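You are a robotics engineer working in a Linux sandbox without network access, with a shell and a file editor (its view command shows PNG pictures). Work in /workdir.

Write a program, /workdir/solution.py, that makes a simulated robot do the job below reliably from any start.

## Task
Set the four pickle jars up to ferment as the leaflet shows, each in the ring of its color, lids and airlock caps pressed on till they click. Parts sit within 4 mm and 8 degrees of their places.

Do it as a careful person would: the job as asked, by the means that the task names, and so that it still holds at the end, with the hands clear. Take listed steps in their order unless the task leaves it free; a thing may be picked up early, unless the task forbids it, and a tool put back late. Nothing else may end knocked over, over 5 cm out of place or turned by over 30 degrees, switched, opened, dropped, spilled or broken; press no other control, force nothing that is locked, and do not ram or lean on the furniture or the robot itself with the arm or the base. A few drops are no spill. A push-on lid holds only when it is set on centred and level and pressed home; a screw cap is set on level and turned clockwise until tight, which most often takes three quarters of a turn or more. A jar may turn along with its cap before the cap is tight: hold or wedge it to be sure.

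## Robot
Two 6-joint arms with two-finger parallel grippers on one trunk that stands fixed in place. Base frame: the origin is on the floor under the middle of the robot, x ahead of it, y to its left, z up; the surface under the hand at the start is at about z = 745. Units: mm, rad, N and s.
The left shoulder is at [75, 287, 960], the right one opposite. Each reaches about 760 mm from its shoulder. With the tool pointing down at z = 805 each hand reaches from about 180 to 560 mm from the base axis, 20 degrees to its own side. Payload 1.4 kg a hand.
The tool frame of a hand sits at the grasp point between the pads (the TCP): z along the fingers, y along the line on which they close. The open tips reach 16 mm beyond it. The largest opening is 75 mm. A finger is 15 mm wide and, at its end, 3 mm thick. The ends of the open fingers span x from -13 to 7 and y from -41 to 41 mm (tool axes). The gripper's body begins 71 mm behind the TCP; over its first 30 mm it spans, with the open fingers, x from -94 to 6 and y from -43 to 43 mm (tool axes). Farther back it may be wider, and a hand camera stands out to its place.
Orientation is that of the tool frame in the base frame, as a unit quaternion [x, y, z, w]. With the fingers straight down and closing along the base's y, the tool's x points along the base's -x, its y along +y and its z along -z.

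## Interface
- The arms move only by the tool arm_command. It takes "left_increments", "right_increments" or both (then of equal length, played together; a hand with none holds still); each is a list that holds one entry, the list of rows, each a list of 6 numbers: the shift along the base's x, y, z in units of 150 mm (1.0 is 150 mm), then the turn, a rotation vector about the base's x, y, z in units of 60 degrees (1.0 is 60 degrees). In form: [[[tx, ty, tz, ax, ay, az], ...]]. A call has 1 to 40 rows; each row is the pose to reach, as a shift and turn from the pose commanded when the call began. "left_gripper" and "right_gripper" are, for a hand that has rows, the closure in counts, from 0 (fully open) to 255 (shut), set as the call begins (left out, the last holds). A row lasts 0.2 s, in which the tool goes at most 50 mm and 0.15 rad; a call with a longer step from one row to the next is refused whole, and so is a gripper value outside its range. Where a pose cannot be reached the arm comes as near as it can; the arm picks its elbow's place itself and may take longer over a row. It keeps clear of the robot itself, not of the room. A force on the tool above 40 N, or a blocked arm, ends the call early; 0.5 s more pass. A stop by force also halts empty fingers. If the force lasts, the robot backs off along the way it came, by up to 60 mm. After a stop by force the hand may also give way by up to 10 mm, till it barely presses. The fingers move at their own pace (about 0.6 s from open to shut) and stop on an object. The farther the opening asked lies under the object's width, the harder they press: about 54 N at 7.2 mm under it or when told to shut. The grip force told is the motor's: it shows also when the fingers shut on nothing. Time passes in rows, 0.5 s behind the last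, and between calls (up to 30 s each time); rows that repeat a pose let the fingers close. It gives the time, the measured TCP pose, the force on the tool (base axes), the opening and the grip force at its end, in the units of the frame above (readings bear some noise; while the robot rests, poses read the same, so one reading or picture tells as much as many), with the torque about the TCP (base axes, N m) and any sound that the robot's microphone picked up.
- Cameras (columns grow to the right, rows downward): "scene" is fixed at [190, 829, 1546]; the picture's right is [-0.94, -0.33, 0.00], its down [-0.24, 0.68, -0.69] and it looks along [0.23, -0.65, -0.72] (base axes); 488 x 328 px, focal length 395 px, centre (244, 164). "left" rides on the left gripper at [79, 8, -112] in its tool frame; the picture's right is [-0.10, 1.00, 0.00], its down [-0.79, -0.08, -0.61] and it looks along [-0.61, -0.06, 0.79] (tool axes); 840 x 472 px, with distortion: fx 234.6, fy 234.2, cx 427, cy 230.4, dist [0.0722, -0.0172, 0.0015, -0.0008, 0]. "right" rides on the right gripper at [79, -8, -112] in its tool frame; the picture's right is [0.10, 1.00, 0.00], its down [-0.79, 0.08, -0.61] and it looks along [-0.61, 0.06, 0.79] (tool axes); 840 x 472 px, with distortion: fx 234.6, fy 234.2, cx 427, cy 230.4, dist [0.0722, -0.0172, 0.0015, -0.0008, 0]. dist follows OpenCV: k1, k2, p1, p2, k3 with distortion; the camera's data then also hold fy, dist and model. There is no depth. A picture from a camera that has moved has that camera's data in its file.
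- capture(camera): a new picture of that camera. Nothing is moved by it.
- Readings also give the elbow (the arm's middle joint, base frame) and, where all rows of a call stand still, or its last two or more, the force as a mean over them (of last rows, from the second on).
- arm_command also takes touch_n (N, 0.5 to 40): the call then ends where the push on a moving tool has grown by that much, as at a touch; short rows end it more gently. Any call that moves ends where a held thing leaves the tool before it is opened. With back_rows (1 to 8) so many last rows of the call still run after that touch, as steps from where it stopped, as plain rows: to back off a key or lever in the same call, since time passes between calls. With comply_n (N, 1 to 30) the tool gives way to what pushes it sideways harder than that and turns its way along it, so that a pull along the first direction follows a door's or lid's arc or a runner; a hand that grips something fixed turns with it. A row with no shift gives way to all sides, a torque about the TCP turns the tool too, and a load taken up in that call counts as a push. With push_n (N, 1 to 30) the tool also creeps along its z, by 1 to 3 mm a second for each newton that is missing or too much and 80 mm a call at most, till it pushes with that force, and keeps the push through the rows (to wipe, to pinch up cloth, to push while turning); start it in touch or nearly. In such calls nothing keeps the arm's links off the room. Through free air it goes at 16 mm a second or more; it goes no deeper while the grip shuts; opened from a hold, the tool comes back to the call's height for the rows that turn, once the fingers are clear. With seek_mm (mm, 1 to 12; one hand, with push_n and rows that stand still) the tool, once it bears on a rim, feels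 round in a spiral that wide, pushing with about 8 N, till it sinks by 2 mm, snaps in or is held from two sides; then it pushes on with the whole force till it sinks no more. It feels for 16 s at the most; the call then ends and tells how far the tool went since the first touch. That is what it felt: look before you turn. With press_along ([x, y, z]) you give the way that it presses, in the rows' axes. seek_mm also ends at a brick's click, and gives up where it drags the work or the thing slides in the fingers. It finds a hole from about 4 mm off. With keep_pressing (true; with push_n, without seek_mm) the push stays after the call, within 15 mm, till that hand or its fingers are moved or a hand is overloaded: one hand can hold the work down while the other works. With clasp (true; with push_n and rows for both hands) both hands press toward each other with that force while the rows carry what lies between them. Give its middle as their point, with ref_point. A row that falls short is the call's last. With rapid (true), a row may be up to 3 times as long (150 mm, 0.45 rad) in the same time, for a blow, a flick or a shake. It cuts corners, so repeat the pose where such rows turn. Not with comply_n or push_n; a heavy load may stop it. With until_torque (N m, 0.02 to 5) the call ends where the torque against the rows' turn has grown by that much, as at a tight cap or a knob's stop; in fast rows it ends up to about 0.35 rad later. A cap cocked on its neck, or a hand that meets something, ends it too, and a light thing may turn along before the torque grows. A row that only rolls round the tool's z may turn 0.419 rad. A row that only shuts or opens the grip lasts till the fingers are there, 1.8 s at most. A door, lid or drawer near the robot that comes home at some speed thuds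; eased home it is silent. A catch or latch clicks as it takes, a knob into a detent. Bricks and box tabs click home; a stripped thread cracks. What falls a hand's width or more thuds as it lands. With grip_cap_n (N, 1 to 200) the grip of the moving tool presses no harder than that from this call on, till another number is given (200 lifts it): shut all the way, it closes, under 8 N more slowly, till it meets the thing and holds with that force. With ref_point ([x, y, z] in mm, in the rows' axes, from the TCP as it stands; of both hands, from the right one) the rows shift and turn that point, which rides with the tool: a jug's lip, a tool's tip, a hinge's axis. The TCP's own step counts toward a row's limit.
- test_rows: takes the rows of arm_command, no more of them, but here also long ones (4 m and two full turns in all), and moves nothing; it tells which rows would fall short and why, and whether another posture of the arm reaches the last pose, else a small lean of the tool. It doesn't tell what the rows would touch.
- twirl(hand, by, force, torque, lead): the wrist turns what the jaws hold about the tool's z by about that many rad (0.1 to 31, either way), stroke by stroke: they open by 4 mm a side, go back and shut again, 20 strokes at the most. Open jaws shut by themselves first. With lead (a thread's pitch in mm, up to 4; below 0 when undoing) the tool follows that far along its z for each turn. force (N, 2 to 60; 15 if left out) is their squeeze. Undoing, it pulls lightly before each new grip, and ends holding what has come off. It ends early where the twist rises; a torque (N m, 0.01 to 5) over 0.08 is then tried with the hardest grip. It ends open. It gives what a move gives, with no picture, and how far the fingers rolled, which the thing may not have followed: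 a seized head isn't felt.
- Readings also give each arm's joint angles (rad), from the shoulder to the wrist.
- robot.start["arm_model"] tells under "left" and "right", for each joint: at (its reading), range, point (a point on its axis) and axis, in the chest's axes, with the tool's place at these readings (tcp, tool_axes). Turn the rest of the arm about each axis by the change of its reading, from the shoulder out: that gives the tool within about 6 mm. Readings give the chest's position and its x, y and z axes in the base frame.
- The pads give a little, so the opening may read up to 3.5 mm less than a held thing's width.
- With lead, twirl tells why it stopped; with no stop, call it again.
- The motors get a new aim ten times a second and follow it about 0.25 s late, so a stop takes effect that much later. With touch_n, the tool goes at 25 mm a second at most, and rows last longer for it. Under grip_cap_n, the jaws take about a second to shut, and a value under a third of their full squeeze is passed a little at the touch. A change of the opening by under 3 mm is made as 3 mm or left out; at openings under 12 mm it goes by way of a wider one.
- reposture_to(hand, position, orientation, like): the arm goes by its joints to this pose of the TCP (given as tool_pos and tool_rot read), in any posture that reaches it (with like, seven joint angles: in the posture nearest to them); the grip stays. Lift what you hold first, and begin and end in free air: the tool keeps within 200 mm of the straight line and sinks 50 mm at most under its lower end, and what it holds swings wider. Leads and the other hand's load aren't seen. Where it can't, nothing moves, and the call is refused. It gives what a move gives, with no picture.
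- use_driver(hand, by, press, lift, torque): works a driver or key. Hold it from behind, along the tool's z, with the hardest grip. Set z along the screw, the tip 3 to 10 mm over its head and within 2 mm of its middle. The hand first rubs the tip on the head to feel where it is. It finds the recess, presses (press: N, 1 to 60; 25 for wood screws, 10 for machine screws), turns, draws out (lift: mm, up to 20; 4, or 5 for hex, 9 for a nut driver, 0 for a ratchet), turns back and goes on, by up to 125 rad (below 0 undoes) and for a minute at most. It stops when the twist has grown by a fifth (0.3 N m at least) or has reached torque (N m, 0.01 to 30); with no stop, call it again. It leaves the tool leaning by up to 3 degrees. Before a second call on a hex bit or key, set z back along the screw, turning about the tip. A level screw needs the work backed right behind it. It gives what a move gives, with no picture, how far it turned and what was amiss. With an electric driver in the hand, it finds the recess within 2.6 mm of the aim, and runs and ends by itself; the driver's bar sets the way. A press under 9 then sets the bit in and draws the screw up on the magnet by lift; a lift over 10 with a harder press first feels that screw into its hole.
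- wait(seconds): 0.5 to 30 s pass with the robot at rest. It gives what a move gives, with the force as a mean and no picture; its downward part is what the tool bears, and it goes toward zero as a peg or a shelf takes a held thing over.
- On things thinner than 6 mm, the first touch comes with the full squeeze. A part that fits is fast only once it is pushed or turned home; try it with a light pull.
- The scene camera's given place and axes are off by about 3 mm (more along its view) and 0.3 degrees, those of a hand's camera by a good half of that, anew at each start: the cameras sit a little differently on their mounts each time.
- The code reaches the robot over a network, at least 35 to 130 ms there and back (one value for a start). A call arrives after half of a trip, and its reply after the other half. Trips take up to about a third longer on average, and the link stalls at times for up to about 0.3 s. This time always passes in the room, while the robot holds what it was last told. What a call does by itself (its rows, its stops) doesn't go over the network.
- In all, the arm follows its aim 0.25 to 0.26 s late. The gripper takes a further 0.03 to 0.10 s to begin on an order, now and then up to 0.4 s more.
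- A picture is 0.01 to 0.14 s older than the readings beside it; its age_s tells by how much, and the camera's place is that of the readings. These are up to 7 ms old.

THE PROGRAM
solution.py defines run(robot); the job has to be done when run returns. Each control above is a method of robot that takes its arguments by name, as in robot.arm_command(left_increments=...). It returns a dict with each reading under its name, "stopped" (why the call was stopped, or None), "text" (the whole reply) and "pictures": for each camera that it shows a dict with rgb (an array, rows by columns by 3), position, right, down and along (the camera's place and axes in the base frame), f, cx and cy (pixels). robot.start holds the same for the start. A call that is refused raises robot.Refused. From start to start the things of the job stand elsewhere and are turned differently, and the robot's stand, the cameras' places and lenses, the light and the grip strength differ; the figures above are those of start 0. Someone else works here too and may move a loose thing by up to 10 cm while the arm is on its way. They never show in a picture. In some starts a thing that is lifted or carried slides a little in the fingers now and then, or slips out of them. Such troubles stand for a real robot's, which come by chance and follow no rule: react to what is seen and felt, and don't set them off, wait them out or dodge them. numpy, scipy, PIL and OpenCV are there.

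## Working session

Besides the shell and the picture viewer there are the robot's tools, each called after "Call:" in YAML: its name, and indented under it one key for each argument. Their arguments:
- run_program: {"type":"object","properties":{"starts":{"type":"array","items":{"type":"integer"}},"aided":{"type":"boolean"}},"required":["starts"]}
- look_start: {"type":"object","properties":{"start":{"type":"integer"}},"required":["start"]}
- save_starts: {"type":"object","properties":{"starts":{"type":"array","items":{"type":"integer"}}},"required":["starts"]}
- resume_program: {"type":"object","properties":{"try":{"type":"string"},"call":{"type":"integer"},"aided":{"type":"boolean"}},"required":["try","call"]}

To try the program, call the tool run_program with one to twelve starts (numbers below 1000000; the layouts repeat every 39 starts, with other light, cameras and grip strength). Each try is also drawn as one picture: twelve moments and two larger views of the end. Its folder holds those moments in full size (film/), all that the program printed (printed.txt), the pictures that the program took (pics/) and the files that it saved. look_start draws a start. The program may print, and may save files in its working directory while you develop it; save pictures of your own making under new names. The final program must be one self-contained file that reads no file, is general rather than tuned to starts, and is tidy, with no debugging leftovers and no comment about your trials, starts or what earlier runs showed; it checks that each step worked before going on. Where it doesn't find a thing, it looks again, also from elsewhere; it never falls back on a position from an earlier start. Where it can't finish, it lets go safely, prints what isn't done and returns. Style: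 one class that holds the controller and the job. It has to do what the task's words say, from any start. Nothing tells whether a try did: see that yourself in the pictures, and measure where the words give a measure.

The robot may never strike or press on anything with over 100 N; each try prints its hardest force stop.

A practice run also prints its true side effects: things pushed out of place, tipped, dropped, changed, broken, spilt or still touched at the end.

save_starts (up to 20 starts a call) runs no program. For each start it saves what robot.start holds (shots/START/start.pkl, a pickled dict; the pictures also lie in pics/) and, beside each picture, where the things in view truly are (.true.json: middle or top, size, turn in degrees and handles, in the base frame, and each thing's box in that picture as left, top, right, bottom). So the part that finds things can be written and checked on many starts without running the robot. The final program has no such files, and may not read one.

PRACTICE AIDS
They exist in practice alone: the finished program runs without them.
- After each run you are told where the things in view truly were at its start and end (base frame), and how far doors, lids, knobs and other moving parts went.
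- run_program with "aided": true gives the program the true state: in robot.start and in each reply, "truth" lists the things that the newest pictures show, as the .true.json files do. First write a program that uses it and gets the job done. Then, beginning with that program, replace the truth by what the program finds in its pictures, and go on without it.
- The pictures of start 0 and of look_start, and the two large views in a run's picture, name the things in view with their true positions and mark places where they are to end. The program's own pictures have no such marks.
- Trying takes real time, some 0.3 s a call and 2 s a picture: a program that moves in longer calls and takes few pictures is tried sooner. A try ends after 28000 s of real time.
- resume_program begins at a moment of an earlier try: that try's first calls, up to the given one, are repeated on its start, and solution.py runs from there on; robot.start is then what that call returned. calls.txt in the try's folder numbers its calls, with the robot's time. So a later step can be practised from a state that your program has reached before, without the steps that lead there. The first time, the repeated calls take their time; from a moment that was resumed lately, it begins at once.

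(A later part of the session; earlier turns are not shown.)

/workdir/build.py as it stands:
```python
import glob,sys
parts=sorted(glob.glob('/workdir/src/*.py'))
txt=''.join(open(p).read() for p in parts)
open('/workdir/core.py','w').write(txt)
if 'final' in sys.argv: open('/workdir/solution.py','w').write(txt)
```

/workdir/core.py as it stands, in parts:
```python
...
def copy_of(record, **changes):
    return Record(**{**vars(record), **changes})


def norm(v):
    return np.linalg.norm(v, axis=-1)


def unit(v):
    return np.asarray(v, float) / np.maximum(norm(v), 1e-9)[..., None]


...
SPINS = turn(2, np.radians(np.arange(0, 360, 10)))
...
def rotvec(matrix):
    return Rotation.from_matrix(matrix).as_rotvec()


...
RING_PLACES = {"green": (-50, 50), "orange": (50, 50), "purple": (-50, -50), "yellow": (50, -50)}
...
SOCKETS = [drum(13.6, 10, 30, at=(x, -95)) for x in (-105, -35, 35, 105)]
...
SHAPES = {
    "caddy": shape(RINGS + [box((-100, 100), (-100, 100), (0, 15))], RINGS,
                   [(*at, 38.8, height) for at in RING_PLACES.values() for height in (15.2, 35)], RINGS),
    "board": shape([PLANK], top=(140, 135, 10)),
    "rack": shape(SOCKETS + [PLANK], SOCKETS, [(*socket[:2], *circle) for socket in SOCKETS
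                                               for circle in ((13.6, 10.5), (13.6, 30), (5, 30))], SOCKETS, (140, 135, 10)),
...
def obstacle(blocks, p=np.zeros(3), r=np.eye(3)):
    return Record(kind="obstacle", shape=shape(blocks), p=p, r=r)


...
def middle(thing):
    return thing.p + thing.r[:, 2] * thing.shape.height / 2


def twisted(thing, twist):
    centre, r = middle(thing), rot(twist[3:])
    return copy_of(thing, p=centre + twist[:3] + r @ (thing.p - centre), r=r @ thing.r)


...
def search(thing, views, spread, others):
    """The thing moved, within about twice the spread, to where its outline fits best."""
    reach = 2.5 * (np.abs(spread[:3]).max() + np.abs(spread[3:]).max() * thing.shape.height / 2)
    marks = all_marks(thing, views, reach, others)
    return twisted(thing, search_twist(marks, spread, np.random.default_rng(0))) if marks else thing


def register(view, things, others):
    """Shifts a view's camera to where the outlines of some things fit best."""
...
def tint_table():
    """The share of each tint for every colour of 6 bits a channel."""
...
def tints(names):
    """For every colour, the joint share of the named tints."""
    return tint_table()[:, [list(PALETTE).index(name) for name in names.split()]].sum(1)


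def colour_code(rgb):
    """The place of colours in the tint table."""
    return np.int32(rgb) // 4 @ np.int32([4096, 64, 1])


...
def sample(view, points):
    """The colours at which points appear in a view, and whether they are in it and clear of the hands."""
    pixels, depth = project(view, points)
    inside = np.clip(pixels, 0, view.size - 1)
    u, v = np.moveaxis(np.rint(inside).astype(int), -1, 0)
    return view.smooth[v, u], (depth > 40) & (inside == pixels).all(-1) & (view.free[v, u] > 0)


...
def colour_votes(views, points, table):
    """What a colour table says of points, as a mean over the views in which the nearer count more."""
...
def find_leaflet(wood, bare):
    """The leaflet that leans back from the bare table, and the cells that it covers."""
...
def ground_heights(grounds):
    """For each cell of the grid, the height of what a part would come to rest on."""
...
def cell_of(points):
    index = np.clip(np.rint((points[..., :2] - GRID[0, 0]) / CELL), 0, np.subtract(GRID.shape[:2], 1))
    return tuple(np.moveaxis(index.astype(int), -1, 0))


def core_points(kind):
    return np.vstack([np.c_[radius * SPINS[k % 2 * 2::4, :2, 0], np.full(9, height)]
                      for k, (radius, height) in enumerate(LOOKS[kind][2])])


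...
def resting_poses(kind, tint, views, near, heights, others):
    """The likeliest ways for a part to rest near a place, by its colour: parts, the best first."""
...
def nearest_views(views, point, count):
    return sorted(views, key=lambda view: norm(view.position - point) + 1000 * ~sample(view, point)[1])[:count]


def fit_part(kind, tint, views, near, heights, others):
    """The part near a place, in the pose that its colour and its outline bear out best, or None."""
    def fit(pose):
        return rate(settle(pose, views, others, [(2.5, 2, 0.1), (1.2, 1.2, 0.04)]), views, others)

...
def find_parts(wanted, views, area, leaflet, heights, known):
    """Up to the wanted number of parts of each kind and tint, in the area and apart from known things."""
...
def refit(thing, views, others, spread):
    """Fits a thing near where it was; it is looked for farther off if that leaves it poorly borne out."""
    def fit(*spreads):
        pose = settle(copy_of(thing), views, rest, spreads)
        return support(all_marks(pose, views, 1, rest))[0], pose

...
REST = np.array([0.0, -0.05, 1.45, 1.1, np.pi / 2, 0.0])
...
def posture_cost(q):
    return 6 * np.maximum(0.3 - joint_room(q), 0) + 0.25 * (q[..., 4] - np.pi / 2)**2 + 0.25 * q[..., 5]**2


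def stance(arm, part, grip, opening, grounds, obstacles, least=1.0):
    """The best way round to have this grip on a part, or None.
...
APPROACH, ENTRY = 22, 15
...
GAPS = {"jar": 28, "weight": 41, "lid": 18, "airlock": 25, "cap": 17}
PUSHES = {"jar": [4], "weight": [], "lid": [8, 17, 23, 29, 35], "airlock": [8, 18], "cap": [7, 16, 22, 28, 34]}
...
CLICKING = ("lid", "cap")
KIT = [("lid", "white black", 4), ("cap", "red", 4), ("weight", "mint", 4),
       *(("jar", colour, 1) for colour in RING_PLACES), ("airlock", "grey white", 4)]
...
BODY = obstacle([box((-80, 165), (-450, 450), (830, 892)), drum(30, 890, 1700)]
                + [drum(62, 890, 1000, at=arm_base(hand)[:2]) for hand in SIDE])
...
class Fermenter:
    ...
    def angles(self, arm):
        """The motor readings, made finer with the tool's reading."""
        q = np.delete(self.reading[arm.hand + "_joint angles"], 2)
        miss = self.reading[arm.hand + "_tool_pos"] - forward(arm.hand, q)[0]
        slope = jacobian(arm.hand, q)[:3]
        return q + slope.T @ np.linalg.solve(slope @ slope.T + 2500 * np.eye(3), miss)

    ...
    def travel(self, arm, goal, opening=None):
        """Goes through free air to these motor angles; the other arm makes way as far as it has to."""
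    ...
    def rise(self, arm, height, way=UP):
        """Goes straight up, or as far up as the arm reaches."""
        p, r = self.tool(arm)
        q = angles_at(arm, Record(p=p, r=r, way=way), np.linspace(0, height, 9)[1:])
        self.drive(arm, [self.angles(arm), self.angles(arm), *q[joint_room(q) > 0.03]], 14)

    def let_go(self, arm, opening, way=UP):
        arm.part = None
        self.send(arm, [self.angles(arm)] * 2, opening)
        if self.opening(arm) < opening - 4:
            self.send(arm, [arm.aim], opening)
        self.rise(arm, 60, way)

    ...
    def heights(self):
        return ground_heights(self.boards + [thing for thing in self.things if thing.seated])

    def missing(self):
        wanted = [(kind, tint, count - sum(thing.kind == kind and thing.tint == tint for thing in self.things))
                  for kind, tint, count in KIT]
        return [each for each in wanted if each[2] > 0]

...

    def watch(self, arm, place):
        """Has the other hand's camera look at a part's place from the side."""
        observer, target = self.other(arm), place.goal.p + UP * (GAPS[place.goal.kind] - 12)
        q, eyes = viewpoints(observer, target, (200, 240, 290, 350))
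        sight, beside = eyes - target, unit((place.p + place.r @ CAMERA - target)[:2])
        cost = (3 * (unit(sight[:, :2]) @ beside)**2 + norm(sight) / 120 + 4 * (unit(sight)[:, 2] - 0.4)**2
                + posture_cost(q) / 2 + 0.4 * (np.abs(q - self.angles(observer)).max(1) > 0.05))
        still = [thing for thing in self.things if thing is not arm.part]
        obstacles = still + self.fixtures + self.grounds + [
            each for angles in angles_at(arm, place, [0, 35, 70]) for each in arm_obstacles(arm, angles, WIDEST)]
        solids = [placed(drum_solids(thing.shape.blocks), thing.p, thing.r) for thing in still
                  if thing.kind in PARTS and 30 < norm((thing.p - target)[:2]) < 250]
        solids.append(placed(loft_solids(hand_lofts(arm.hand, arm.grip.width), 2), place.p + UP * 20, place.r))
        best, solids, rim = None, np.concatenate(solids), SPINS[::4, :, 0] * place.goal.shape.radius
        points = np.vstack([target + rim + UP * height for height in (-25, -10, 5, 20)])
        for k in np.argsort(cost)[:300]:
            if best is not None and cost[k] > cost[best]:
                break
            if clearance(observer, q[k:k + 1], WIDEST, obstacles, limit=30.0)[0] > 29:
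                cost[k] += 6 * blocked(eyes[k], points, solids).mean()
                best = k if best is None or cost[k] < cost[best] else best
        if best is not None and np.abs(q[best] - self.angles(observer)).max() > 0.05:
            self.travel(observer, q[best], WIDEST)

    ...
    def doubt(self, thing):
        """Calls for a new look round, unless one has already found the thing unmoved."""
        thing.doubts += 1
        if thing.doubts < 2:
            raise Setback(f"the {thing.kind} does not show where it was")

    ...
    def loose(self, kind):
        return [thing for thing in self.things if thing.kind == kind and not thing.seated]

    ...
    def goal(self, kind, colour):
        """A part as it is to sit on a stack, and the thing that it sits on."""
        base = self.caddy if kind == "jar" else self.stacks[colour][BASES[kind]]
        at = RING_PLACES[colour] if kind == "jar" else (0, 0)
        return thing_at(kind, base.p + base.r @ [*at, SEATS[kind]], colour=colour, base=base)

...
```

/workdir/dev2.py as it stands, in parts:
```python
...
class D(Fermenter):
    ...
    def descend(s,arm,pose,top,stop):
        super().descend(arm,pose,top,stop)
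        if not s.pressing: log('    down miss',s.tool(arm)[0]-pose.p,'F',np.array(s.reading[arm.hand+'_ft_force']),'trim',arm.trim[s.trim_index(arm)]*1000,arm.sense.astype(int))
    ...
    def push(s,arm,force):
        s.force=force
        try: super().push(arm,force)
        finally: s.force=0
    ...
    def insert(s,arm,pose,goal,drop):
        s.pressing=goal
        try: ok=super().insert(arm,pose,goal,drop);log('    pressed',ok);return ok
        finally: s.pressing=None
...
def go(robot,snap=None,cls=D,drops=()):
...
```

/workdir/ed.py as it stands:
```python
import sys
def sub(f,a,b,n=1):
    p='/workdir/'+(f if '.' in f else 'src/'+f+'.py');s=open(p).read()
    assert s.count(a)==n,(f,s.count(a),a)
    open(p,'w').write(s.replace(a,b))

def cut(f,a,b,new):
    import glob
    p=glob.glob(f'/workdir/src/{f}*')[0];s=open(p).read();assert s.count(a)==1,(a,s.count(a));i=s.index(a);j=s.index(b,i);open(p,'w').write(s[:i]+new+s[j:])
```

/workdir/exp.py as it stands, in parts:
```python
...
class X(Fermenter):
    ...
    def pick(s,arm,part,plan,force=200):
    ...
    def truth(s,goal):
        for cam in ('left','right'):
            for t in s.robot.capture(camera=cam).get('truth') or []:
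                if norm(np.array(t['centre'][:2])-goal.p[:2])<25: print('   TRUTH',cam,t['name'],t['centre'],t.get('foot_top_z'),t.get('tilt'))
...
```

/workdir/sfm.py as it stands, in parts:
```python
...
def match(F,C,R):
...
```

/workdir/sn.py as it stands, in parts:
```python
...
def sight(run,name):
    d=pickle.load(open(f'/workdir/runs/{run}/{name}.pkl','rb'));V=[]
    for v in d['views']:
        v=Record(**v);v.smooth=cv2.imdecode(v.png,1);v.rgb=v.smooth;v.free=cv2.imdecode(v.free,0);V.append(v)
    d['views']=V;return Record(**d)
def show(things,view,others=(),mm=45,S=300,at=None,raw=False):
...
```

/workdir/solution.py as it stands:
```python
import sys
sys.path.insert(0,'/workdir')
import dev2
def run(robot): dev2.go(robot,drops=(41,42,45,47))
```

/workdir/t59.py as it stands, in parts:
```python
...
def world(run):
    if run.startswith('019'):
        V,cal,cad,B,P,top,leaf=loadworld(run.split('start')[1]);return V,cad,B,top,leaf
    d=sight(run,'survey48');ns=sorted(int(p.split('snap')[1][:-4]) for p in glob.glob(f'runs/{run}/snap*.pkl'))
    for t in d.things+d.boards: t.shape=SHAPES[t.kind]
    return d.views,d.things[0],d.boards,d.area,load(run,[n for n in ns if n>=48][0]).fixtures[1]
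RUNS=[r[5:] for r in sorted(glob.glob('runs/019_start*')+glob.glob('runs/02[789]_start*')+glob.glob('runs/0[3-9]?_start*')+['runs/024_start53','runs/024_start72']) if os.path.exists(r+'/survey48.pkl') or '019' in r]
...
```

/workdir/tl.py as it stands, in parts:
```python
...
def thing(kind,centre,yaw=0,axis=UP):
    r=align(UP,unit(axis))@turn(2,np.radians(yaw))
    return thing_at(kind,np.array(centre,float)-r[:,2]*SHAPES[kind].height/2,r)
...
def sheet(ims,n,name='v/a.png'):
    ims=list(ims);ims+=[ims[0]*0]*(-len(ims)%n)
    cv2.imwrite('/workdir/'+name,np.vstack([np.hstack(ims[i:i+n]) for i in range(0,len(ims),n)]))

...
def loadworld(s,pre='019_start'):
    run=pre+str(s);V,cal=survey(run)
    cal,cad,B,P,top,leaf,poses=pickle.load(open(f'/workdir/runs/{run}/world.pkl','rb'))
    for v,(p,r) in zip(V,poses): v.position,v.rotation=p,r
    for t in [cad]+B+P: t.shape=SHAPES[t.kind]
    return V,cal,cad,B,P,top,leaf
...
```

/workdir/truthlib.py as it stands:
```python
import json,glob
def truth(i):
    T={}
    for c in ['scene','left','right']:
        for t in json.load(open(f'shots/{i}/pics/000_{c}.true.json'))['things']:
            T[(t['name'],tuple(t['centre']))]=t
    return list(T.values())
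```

```bash
cd /workdir; cat > t60.py <<'E'
from t59 import *
import re
# flipped vs right pose in close sights of lying airlocks
for run in RUNS:
    if run.startswith('019'): continue
    on=False;out=[]
    for l in open(f'runs/{run}/log.txt'):
        m=re.match(r'\d+ (FETCH|TAKE|DELIVER) (\w+) .*?(tilt (\d+))?',l)
        if m: on=m[2]=='airlock' and m[1]=='FETCH' and int(re.search(r'tilt (\d+)',l)[1])>45
        m=re.match(r'    (sight|lift) (\d+)',l)
        if m and on:
            d=sight(run,'sight'+m[2]);p=d.focus[0]
            for t in d.things: t.shape=SHAPES[t.kind]
            O=[t for t in d.things if t is not p];a=refit(copy_of(p),d.views,O,(2,0.4,0.015))
            b=max(refit(twisted(p,np.r_[s*p.r[:,2],np.pi*p.r[:,0]]),d.views,O,(2,0.4,0.015)) for s in (12,18))
            out.append('%s%d/%d'%(m[1][0],100*a,100*b))
    if out: print(run,' '.join(out))
E
cat > t61.py <<'E'
from t59 import *
V,cad,B,area,leaf=world('027_start62');H=ground_heights([cad]+B);terrain=H
d=sight('027_start62','survey48');have=[t.tint for t in d.things if t.kind=='jar'];tint=[c for c in RING_PLACES if c not in have][0];print(tint)
blur=30/CELL/2
for h in (15,28,40,50,62):
    share=colour_votes(V,np.dstack([GRID,terrain+h]),tints(tint));st=area*(ndimage.gaussian_filter(share,blur)-0.7*ndimage.gaussian_filter(share,5*blur))
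    k=st.argmax();print(h,GRID.reshape(-1,2)[k],st.max(),st[cell_of(np.array([489,525.]))])
p=np.array([489,525,774.]);W=nearest_views(V,p,9)
P=resting_poses('jar',tint,W,p[:2],H,[]);print([(middle(x).round(),round(x.r[2,2],2),round(x.match,2)) for x in P[:5]])
x=fit_part('jar',tint,V,p[:2],H,[]);print(x and (middle(x),x.match,x.support))
sheet([show(d.things,v,d.things,mm=70,S=250,at=p,raw=True) for v in W[:8]],4)
E
export OMP_NUM_THREADS=1; python3 t60.py > o1.txt 2>&1 & python3 t61.py; wait; cat o1.txt
```

```text
orange
15 [490. 492.] 0.6090442 0.4237435
28 [482. 488.] 0.5705913 0.3669664
40 [482. 484.] 0.4663074 0.2822191
50 [486. 472.] 0.3811612 0.19189212
62 [482. 456.] 0.32379025 0.116122566
[(array([488., 500., 775.]), np.float64(0.0), np.float32(0.55)), (array([485., 493., 775.]), np.float64(0.0), np.float32(0.54)), (array([497., 500., 775.]), np.float64(0.0), np.float32(0.53)), (array([484., 497., 775.]), np.float64(0.0), np.float32(0.53)), (array([483., 495., 775.]), np.float64(0.0), np.float32(0.53))]
None
024_start53 s50/45 s50/47 s54/48 s46/42
024_start72 s46/38
027_start43 s46/42 s49/49
027_start61 s59/46 s57/47 s54/43 s54/44 s57/48
027_start66 s57/46
028_start44 s54/49
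028_start46 s38/42 s45/40 s46/44
028_start92 s47/40 s48/40 s48/42 s57/50 s55/46 s54/44
029_start45 s54/37 l42/31
029_start65 s49/39 s47/39 l44/36 s45/42 s50/39 s49/41 s47/35 s42/37
029_start71 s53/45 l59/47
```

View /workdir/v/a.png

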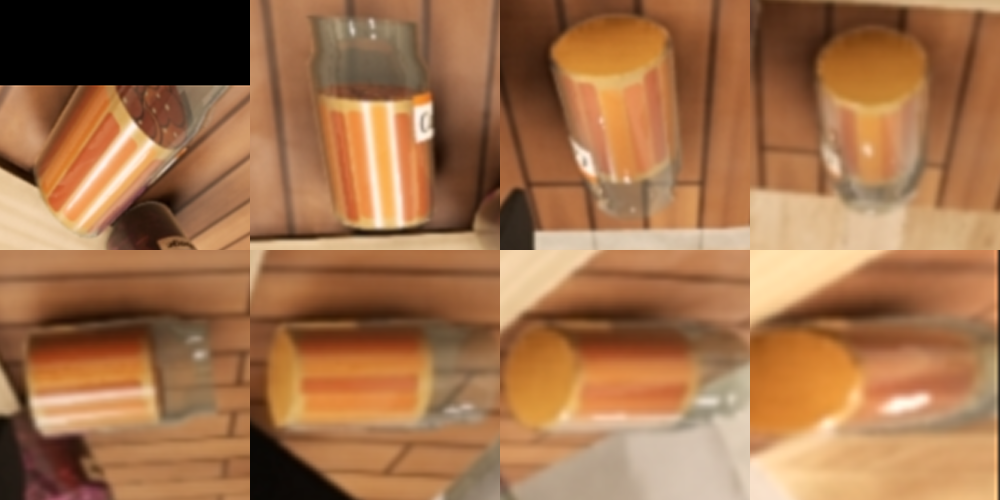

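```bash
cd /workdir; grep -B5 -A3 "slipped" runs/024_start53/log.txt | cut -c1-200; grep -n -B3 "slipped" runs/029_start47/log.txt | grep -v "^--" | cut -c1-190; cat t49.py
```

```text
    sits 168 True [47] [ 1.1 -1.2  0.6] 2.1deg
168 FETCH weight left [402.2 361.5 768.5] tilt 0 lean 29 w16 h32 gap 14.0 t=334 cpu=55
    sight 171 [ 0.1 -0.3  0. ] 0.8deg [68]
    down miss [-0.5 -0.2  1.3] F [0.4 1.4 3.3] trim [  2.7 -10.6  -1.   -2.3  -0.9   7.4]
    EXTRA 174 {'stopped': 'stopped in row 7 (left hand): the held thing left the tool; the commanded pose is now the measured one'}
!! Setback: the weight has slipped out of the left hand
174 SURVEY 
    sits 226 True [58] [ 1.4 -0.2  0.3] 0.7deg
    sits 226 True [47] [ 0.8 -1.5  0.6] 1.2deg
8-    width 58.8 grip [-1.   0.8 -0.6]
9-55 DELIVER jar orange left lean 13 drop 0 gap 14.0
10-    FORCED DROP at [424.  217.9 910.6]
11:!! Setback: the jar has slipped out of the left hand
115-    width 14.4 grip [ 1.5 -1.9  1.2]
116-328 DELIVER weight yellow left lean 13 drop 0 gap 4.4
117-    FORCED DROP at [358.6 222.  884.3]
118:!! Setback: the weight has slipped out of the left hand
129-    width 14.4 grip [0.2 0.3 0.2]
130-388 DELIVER weight yellow left lean 13 drop 0 gap 4.2
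131-    EXTRA 389 {'stopped': 'stopped in row 12 (left hand): the held thing left the tool; the commanded pose is now the measured one'}
132:!! Setback: the weight has slipped out of the left hand
200-    width 24.7 grip [ 1.1 -1.1 -0.1]
201-569 DELIVER lid purple right lean 21 drop 0 gap 6.8
202-    FORCED DROP at [ 460.3 -181.6  881.7]
203:!! Setback: the lid has slipped out of the right hand
270-    width 29.0 grip [0.4 0.5 0.5]
271-749 DELIVER airlock green right lean 29 drop 0 gap 13.1
272-    FORCED DROP at [ 521.2 -384.1  826.7]
273:!! Setback: the airlock has slipped out of the right hand
347-    width 34.8 grip [ 0.6  2.1 -0.4]
348-918 DELIVER cap green left lean 21 drop 0 gap 6.1
349-    FORCED DROP at [411.3  38.8 971.1]
350:!! Setback: the cap has slipped out of the left hand
import re,glob,sys,numpy as np
for f in sorted(sum((glob.glob(a+'/log.txt') for a in sys.argv[1:]),[])):
    out=[];first=False
    for l in open(f):
        m=re.match(r'\d+ (FETCH|TAKE) (\w+)',l)
        if m: kind=m[2];first=True
        m=re.match(r'    load (\d+) \[(.*?)\] (.*?)deg',l)
        if m:
            d=np.array(m[2].split(),float)
            if np.linalg.norm(d)>3.5 or float(m[3])>4: out.append(f"{kind}{'' if first else '*'}@{m[1]}({d[0]:.0f},{d[1]:.0f},{d[2]:.0f};{float(m[3]):.0f})")
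            first=False
    print(f[5:16],' '.join(out[:12]))
```

```bash
cd /workdir; cat > /tmp/e.py <<'E'
from ed import sub,cut
sub('50_find','if 0.37 < best.support < 0.62:','if best.support < 0.62 and (best.support > 0.37 or best.match > 0.4):')
sub('75_look','''        leaflet, covered = find_leaflet(''','''        self.leaflet, covered = find_leaflet(''')
sub('75_look','''self.fixtures = [BODY, leaflet] + [obstacle(SOCKETS, board.p, board.r)
                                           for board in self.boards if board.kind == "rack"]''','''self.fixtures = [BODY, self.leaflet] + [obstacle(SOCKETS, board.p, board.r)
                                                for board in self.boards if board.kind == "rack"]''')
sub('75_look','''        wanted = [(kind, tint, count - sum(thing.kind == kind and thing.tint == tint for thing in self.things))
                  for kind, tint, count in KIT]''','''        """How many parts of each kind and tint are not known, or much in doubt."""
        sure = [thing for thing in self.things if thing.seated or thing.doubts < 2]
        wanted = [(kind, tint, count - sum(thing.kind == kind and thing.tint == tint for thing in sure))
                  for kind, tint, count in KIT]''')
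sub('75_look','''        self.things += find_parts(self.missing(), views, self.area, self.heights(), self.things + self.boards)''','''        self.things += find_parts(self.missing(), views, self.area, self.leaflet, self.heights(),
                                  self.things + self.boards)''')
sub('70_control','''        self.caddy, self.boards, self.area, self.stacks = None, [], None, {colour: [] for colour in RING_PLACES}''','''        self.caddy, self.leaflet, self.area, self.boards = None, None, None, []
        self.stacks = {colour: [] for colour in RING_PLACES}''')
sub('75_look','''    def watch(self, arm, place):
        """Has the other hand's camera look at a part's place from the side."""''','''    def watch(self, arm, place, anew=False):
        """Has the other hand's camera look at a part's place from the side; anew, from somewhere else."""''')
sub('75_look','''        cost = (3 * (unit(sight[:, :2]) @ beside)**2 + norm(sight) / 120 + 4 * (unit(sight)[:, 2] - 0.4)**2
                + posture_cost(q) / 2 + 0.4 * (np.abs(q - self.angles(observer)).max(1) > 0.05))
''','''        cost = (3 * (unit(sight[:, :2]) @ beside)**2 + norm(sight) / 120 + 4 * (unit(sight)[:, 2] - 0.4)**2
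                + posture_cost(q) / 2)
        change = np.abs(q - self.angles(observer)).max(1)
        cost += (change < 0.3) + self.random.uniform(0, 0.5, len(q)) if anew else 0.4 * (change > 0.05)
''')
sub('75_look','''        if best is not None and np.abs(q[best] - self.angles(observer)).max() > 0.05:''','''        if best is not None and change[best] > 0.05:''')
sub('75_look','''        register(views[1], [base, part], others + [base])
''','''        refit(part, views[:1], others + [base], (1.5, 1.5, 0.01))
        refit(base, views[:1], others, spreads[1])
        register(views[1], [base, part], others + [base])
''')
sub('80_job','''        return stance(arm, part, grip, grip.wide, self.grounds, near + self.fixtures)''','''        pick = stance(arm, part, grip, grip.wide, self.grounds, near + self.fixtures)
        return pick and copy_of(pick, cost=pick.cost + part.doubts)''')
sub('85_act','''            self.let_go(arm, grip.wide, pose.way)
            raise''','''            part.doubts += 1
            self.let_go(arm, grip.wide, pose.way)
            raise''')
sub('85_act','''                self.rise(arm, goal.p[2] + GAPS[part.kind] + APPROACH - part.p[2])
''','''                self.rise(arm, goal.p[2] + GAPS[part.kind] + APPROACH - part.p[2])
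                self.watch(arm, place, anew=True)
''')
cut('85_act','''        self.descend(arm, pose, gap - drop - ENTRY, -2)''','''    def push(''','''        try:
            self.descend(arm, pose, gap - drop - ENTRY, -2)
            for force in PUSHES[part.kind]:
                if not self.clicked() and abs(part.p[2] - goal.p[2]) < (5 if force > 10 else 12):
                    self.push(arm, force)
        except Setback:
            if not (arm.part and self.is_home(part, goal)):
                raise
        return self.is_home(part, goal)

    def clicked(self):
        return any("snap" in sound for sound in self.sounds)

    def is_home(self, part, goal):
        if part.kind in CLICKING:
            return self.clicked()
        return -5 < part.p[2] - goal.p[2] < (17 if part.kind == "weight" else 3.5)

''')
sub('85_act','''        holder = self.holder()
        plans =''','''        for arm in self.arms:
            if arm.adrift:
                self.travel(arm, REST)
        holder = self.holder()
        plans =''')
sub('85_act','''        if not plan:
            raise''','''        if not plan:
            for part in self.loose(kind):
                part.doubts += 1
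            raise''')
E
PYTHONPATH=. python3 /tmp/e.py; python3 build.py; sed -i 's/    def watch(s/    def watch_(s/' dev2.py; export OMP_NUM_THREADS=1; python3 t59.py 027_start62 024_start53 019_start23 028_start46
```

```text
027_start62 24s n20 jar(670,332):4.5,-3,22/20 wei(505,298):4.0,0,0/0 jar(489,528):24.3,-3,89/90 wei(535,209):3.5,1,1/0 jar(584,478):7.6,-1,20/21 wei(576,288):3.6,0,1/0 jar(631,214):3.1,-0,1/0 wei(384,310):4.7,1,1/0 | a 65/57 59/58 54/54 52/54 min j46 w61 l70 a54 c71
024_start53 17s n20 air(737,-427):16.7,0,96/90 air(429,-582):3.0,-1,89/90 air(588,-507):3.1,-0,1/0 air(369,-508):3.3,-0,1/0 | a 68/58 69/57 72/52 61/49 min j51 w59 l78 a49 c72
019_start23 17s n20 jar(670,332):0.3,-3,22/20 | a 73/55 74/53 64/52 68/50 min j52 w64 l66 a50 c70
028_start46 18s n20  | a 78/55 73/52 71/52 81/45 min j56 w56 l72 a45 c76
```

```bash
cd /workdir; cat > t61.py <<'E'
from t59 import *
def dbg(run,kind,tint,p):
    V,cad,B,area,leaf=world(run);H=ground_heights([cad]+B)
    _r=core.rate
    def rate(x,*a):
        x=_r(x,*a);print('  ',middle(x).round(),x.r[:,2].round(2),'m%.2f s%.2f sc%.3f'%(x.match,x.support,x.score));return x
    core.rate=rate
    x=fit_part(kind,tint,V,np.array(p,float),H,[]);print(x and (middle(x),x.match,x.support));core.rate=_r
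dbg('027_start62','jar','orange',[482,488])
dbg('024_start53','airlock','grey white',[730,-425])
d=sight('024_start53','survey48');print([(middle(t).round(),t.r[:,2]) for t in d.things if t.kind=='airlock'])
print([(t['centre'],t) for t in truth(14) if t['name']=='airlock'][0])
E
OMP_NUM_THREADS=1 python3 t61.py
```

```text
   [493. 499. 775.] [-1.    0.05  0.04] m0.49 s0.35 sc0.024
   [478. 498. 777.] [ 1.    0.08 -0.03] m0.56 s0.32 sc0.010
   [486. 495. 776.] [-0.38 -0.91  0.18] m0.49 s0.33 sc0.012
   [494. 493. 774.] [-0.7  -0.71  0.1 ] m0.52 s0.31 sc0.005
   [486. 496. 776.] [-0.97 -0.25 -0.06] m0.52 s0.31 sc0.005
   [512. 496. 776.] [-0.99  0.07  0.12] m0.32 s0.35 sc0.017
   [527. 496. 777.] [ 0.99 -0.1   0.04] m0.29 s0.33 sc0.010
   [492. 500. 775.] [-1.    0.05  0.05] m0.50 s0.35 sc0.025
   [511. 499. 775.] [ 0.99 -0.08 -0.09] m0.38 s0.35 sc0.018
   [483. 500. 776.] [-0.99  0.06 -0.15] m0.47 s0.36 sc0.026
   [497. 497. 775.] [ 0.99 -0.14  0.01] m0.50 s0.33 sc0.016
None
   [ 745. -437.  762.] [-0.87  0.21  0.44] m0.71 s0.41 sc0.076
   [ 743. -438.  760.] [-0.98  0.16 -0.1 ] m0.63 s0.48 sc0.113
   [ 743. -436.  763.] [-0.81  0.41  0.41] m0.71 s0.40 sc0.072
   [ 744. -438.  763.] [-0.88  0.08  0.47] m0.70 s0.39 sc0.065
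   [ 745. -436.  760.] [-0.84  0.55  0.  ] m0.61 s0.39 sc0.054
   [ 746. -439.  759.] [-0.99  0.11 -0.13] m0.60 s0.49 sc0.113
   [ 757. -437.  763.] [ 0.97 -0.23  0.01] m0.52 s0.33 sc0.015
   [ 745. -438.  760.] [-0.99  0.09 -0.1 ] m0.61 s0.49 sc0.119
   [ 748. -438.  760.] [ 0.97 -0.19  0.15] m0.51 s0.36 sc0.032
   [ 740. -437.  759.] [-0.99  0.14 -0.01] m0.67 s0.45 sc0.101
   [ 733. -438.  755.] [ 0.99 -0.14  0.1 ] m0.59 s0.44 sc0.086
(array([ 744.75, -437.96,  759.67]), np.float32(0.61234134), np.float64(0.4938013997434685))
[(array([ 574., -514.,  775.]), array([-0., -0.,  1.])), (array([ 354., -512.,  775.]), array([-0., -0.,  1.])), (array([ 413., -587.,  759.]), array([ 0.04, -1.  ,  0.01])), (array([ 745., -438.,  759.]), array([-0.99,  0.1 , -0.1 ]))]
([737.0, -427.0, 760.0], {'name': 'airlock', 'centre': [737.0, -427.0, 760.0], 'size': [30.0, 30.0, 60.0], 'yaw': -97.0, 'tilt': 90, 'foot_top_z': [739.0, 781.0]})
```

```bash
cd /workdir; cat > t62.py <<'E'
from t59 import *
for run in ('027_start62','019_start23','019_start32','028_start71'):
    V,cad,B,area,leaf=world(run)
    if run.startswith('019'): P=loadworld(run.split('start')[1])[4]
    else: P=sight(run,'survey168' if '62' in run else 'survey48').things
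    for j in P:
        if j.kind=='jar' and (j.r[2,2]<0.5 or j.tint=='orange'):
            pts=core_points('jar')@j.r.T+j.p;W=nearest_views(V,middle(j),9)
            sh=colour_votes(W,pts,tint_table()).mean(0);print(run,j.tint,j.r[2,2].round(1),{k:round(float(x),2) for k,x in zip(PALETTE,sh) if x>0.04})
            C=np.vstack([c[s] for c,s in (sample(v,pts) for v in W[:4])]).astype(float)
            k=tint_table()[colour_code(C)].argmax(1)
            for n,name in enumerate(PALETTE):
                if (k==n).mean()>0.1: print('    ',name,(k==n).mean().round(2),np.median(C[k==n],0))
V,cad,B,area,leaf=world('024_start53');p=np.array([725,-437,760.])
d=sight('024_start53','survey48')
sheet([show([t for t in d.things if t.kind=='airlock'][3:],v,d.things,mm=70,S=250,at=p) for v in nearest_views(V,p,8)],4)
E
OMP_NUM_THREADS=1 python3 t62.py
```

```text
027_start62 orange -0.0 {'table': 0.37, 'caddy': 0.1, 'orange': 0.43}
     table 0.46 [206. 138.  91.]
     orange 0.4 [204.  122.5  62. ]
019_start23 orange -0.0 {'table': 0.32, 'caddy': 0.17, 'orange': 0.39}
     table 0.37 [161. 116.  73.]
     caddy 0.15 [89.5 53.  36.5]
     orange 0.39 [163.   96.5  49. ]
019_start32 orange 1.0 {'table': 0.25, 'caddy': 0.07, 'orange': 0.57, 'yellow': 0.05}
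     table 0.26 [150. 105.  63.]
     orange 0.59 [173.  90.  43.]
019_start32 yellow 0.4 {'board': 0.14, 'orange': 0.05, 'yellow': 0.72}
     board 0.15 [213.  197.5 135. ]
     yellow 0.82 [197. 173.  83.]
028_start71 orange 1.0 {'table': 0.19, 'orange': 0.63, 'yellow': 0.1}
     table 0.21 [211.5 142.5  88. ]
     orange 0.67 [227. 135.  63.]
028_start71 yellow 0.4 {'board': 0.19, 'white': 0.04, 'orange': 0.09, 'yellow': 0.59}
     board 0.22 [250. 254. 180.]
     yellow 0.66 [250. 233. 106.]
```

View /workdir/v/a.png

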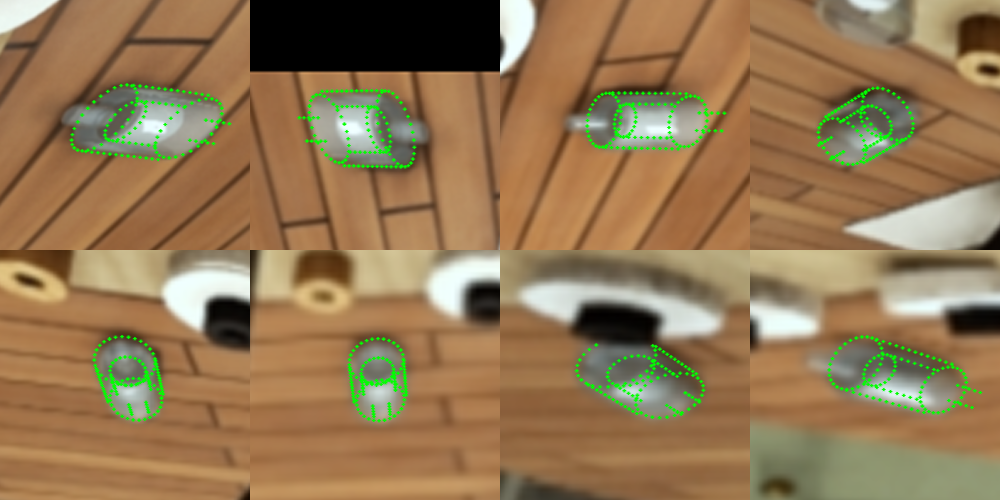

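```bash
cd /workdir; cat > /tmp/e.py <<'E'
from ed import sub,cut
cut('50_find','''    if best.support < 0.62 and (best''','''

def find_parts''','''    if best.r[2, 2] < 0.5 and best.support < 0.45 and best.match > 0.4:
        best = vary([np.r_[slide * (spin @ best.r[:, 2]), rotvec(spin)] for spin in SPINS[::2] for slide in slides[4::2]])
    if 0.37 < best.support < 0.62:
        best = vary([np.r_[slide * best.r[:, 2], flip * best.r[:, 0]] for slide in slides for flip in (0, np.pi)]
                    if best.r[2, 2] < 0.8 else [np.r_[0, 0, 0, 0.2 * spin[:, 0]] for spin in SPINS[::9]])
    return best if best.match > 0.22 and best.support > 0.43 else None
''')
sub('50_find','''    views = nearest_views(views, np.r_[near, heights''','''    def vary(twists):
        return max([best] + [fit(twisted(best, twist)) for twist in twists], key=lambda pose: pose.score)

    slides = np.linspace(-1, 1, 7) * SHAPES[kind].height / 3
    views = nearest_views(views, np.r_[near, heights''')
E
PYTHONPATH=. python3 /tmp/e.py; python3 build.py;  export OMP_NUM_THREADS=1; (timeout 575 python3 t59.py 0 > o1.txt 2>&1 & timeout 575 python3 t59.py 1 > o2.txt 2>&1; wait); sort o1.txt o2.txt
```

```text
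019_start14 17s n20  | a 87/55 72/58 72/57 89/51 min j49 w56 l74 a51 c71
019_start16 18s n20  | a 85/57 88/55 66/62 70/57 min j63 w56 l75 a55 c77
019_start22 19s n20 jar(671,258):0.8,-3,16/17 | a 82/57 81/57 66/61 68/59 min j54 w64 l79 a57 c81
019_start23 19s n20 jar(670,332):0.3,-3,22/20 | a 73/55 74/53 64/52 68/50 min j52 w64 l66 a50 c70
019_start27 20s n20  | a 70/56 70/54 85/49 65/51 min j51 w60 l69 a49 c70
019_start32 22s n20  | a 73/61 76/59 82/57 68/59 min j56 w64 l79 a57 c75
019_start33 19s n20  | a 78/56 85/53 76/53 78/52 min j54 w58 l70 a52 c75
019_start37 16s n20  | a 76/62 75/57 74/57 83/53 min j57 w69 l79 a53 c75
019_start4 14s n20  | a 74/58 80/55 71/57 71/56 min j54 w56 l77 a55 c78
019_start7 28s n20  | a 78/53 58/58 87/47 58/52 min j55 w53 l70 a47 c70
024_start53 27s n20  | a 68/58 69/57 72/52 61/55 min j51 w59 l78 a52 c72
024_start72 16s n20  | a 75/58 84/51 75/54 72/54 min j56 w60 l67 a51 c78
027_start43 19s n20  | a 56/58 61/55 56/56 66/50 min j49 w56 l77 a50 c78
027_start57 15s n20  | a 70/64 70/59 69/58 63/55 min j58 w54 l79 a55 c64
027_start61 17s n20 jar(671,258):0.8,-3,17/17 | a 84/57 71/59 80/56 66/58 min j53 w62 l79 a56 c79
027_start62 23s n20  | a 65/57 59/58 54/54 52/54 min j53 w61 l70 a54 c71
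027_start66 14s n20  | a 75/61 81/57 69/59 66/59 min j60 w62 l75 a57 c75
028_start39 13s n20  | a 75/60 73/60 79/55 73/57 min j54 w66 l79 a55 c76
028_start40 15s n20  | a 85/56 74/56 82/53 75/52 min j58 w60 l76 a52 c67
028_start44 15s n20  | a 73/60 69/62 85/54 69/57 min j58 w65 l80 a54 c74
028_start46 27s n20  | a 78/55 73/52 71/52 81/45 min j56 w56 l72 a45 c76
028_start59 16s n20  | a 70/60 70/59 69/59 73/56 min j57 w54 l79 a56 c75
028_start65 16s n20  | a 74/54 68/55 68/55 79/51 min j58 w62 l77 a51 c66
028_start71 22s n20  | a 83/57 60/59 54/61 54/61 min j60 w58 l77 a57 c78
028_start92 20s n20  | a 85/54 70/57 68/56 86/48 min j53 w58 l73 a48 c73
029_start41 14s n20  | a 77/57 70/53 70/52 71/51 min j58 w66 l72 a51 c75
029_start42 17s n20  | a 74/58 73/58 71/59 71/57 min j54 w51 l76 a57 c78
029_start45 16s n20  | a 72/54 72/52 85/48 73/50 min j53 w62 l73 a48 c70
029_start47 18s n20  | a 77/54 72/55 77/52 64/55 min j58 w56 l77 a52 c74
029_start65 16s n20  | a 67/56 73/53 69/54 78/50 min j58 w63 l75 a50 c66
029_start71 21s n20  | a 82/57 53/62 59/59 53/61 min j61 w57 l78 a57 c77
029_start77 14s n20  | a 63/57 63/57 63/57 57/58 min j59 w68 l78 a57 c70
```

```bash
cd /workdir; cat > solution.py <<'E'
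import sys
sys.path.insert(0,'/workdir')
import dev2
def run(robot): dev2.go(robot)
E
free -m | head -2
```

```text
               total        used        free      shared  buff/cache   available
Mem:            3987         364        3016          13         861        3623
```

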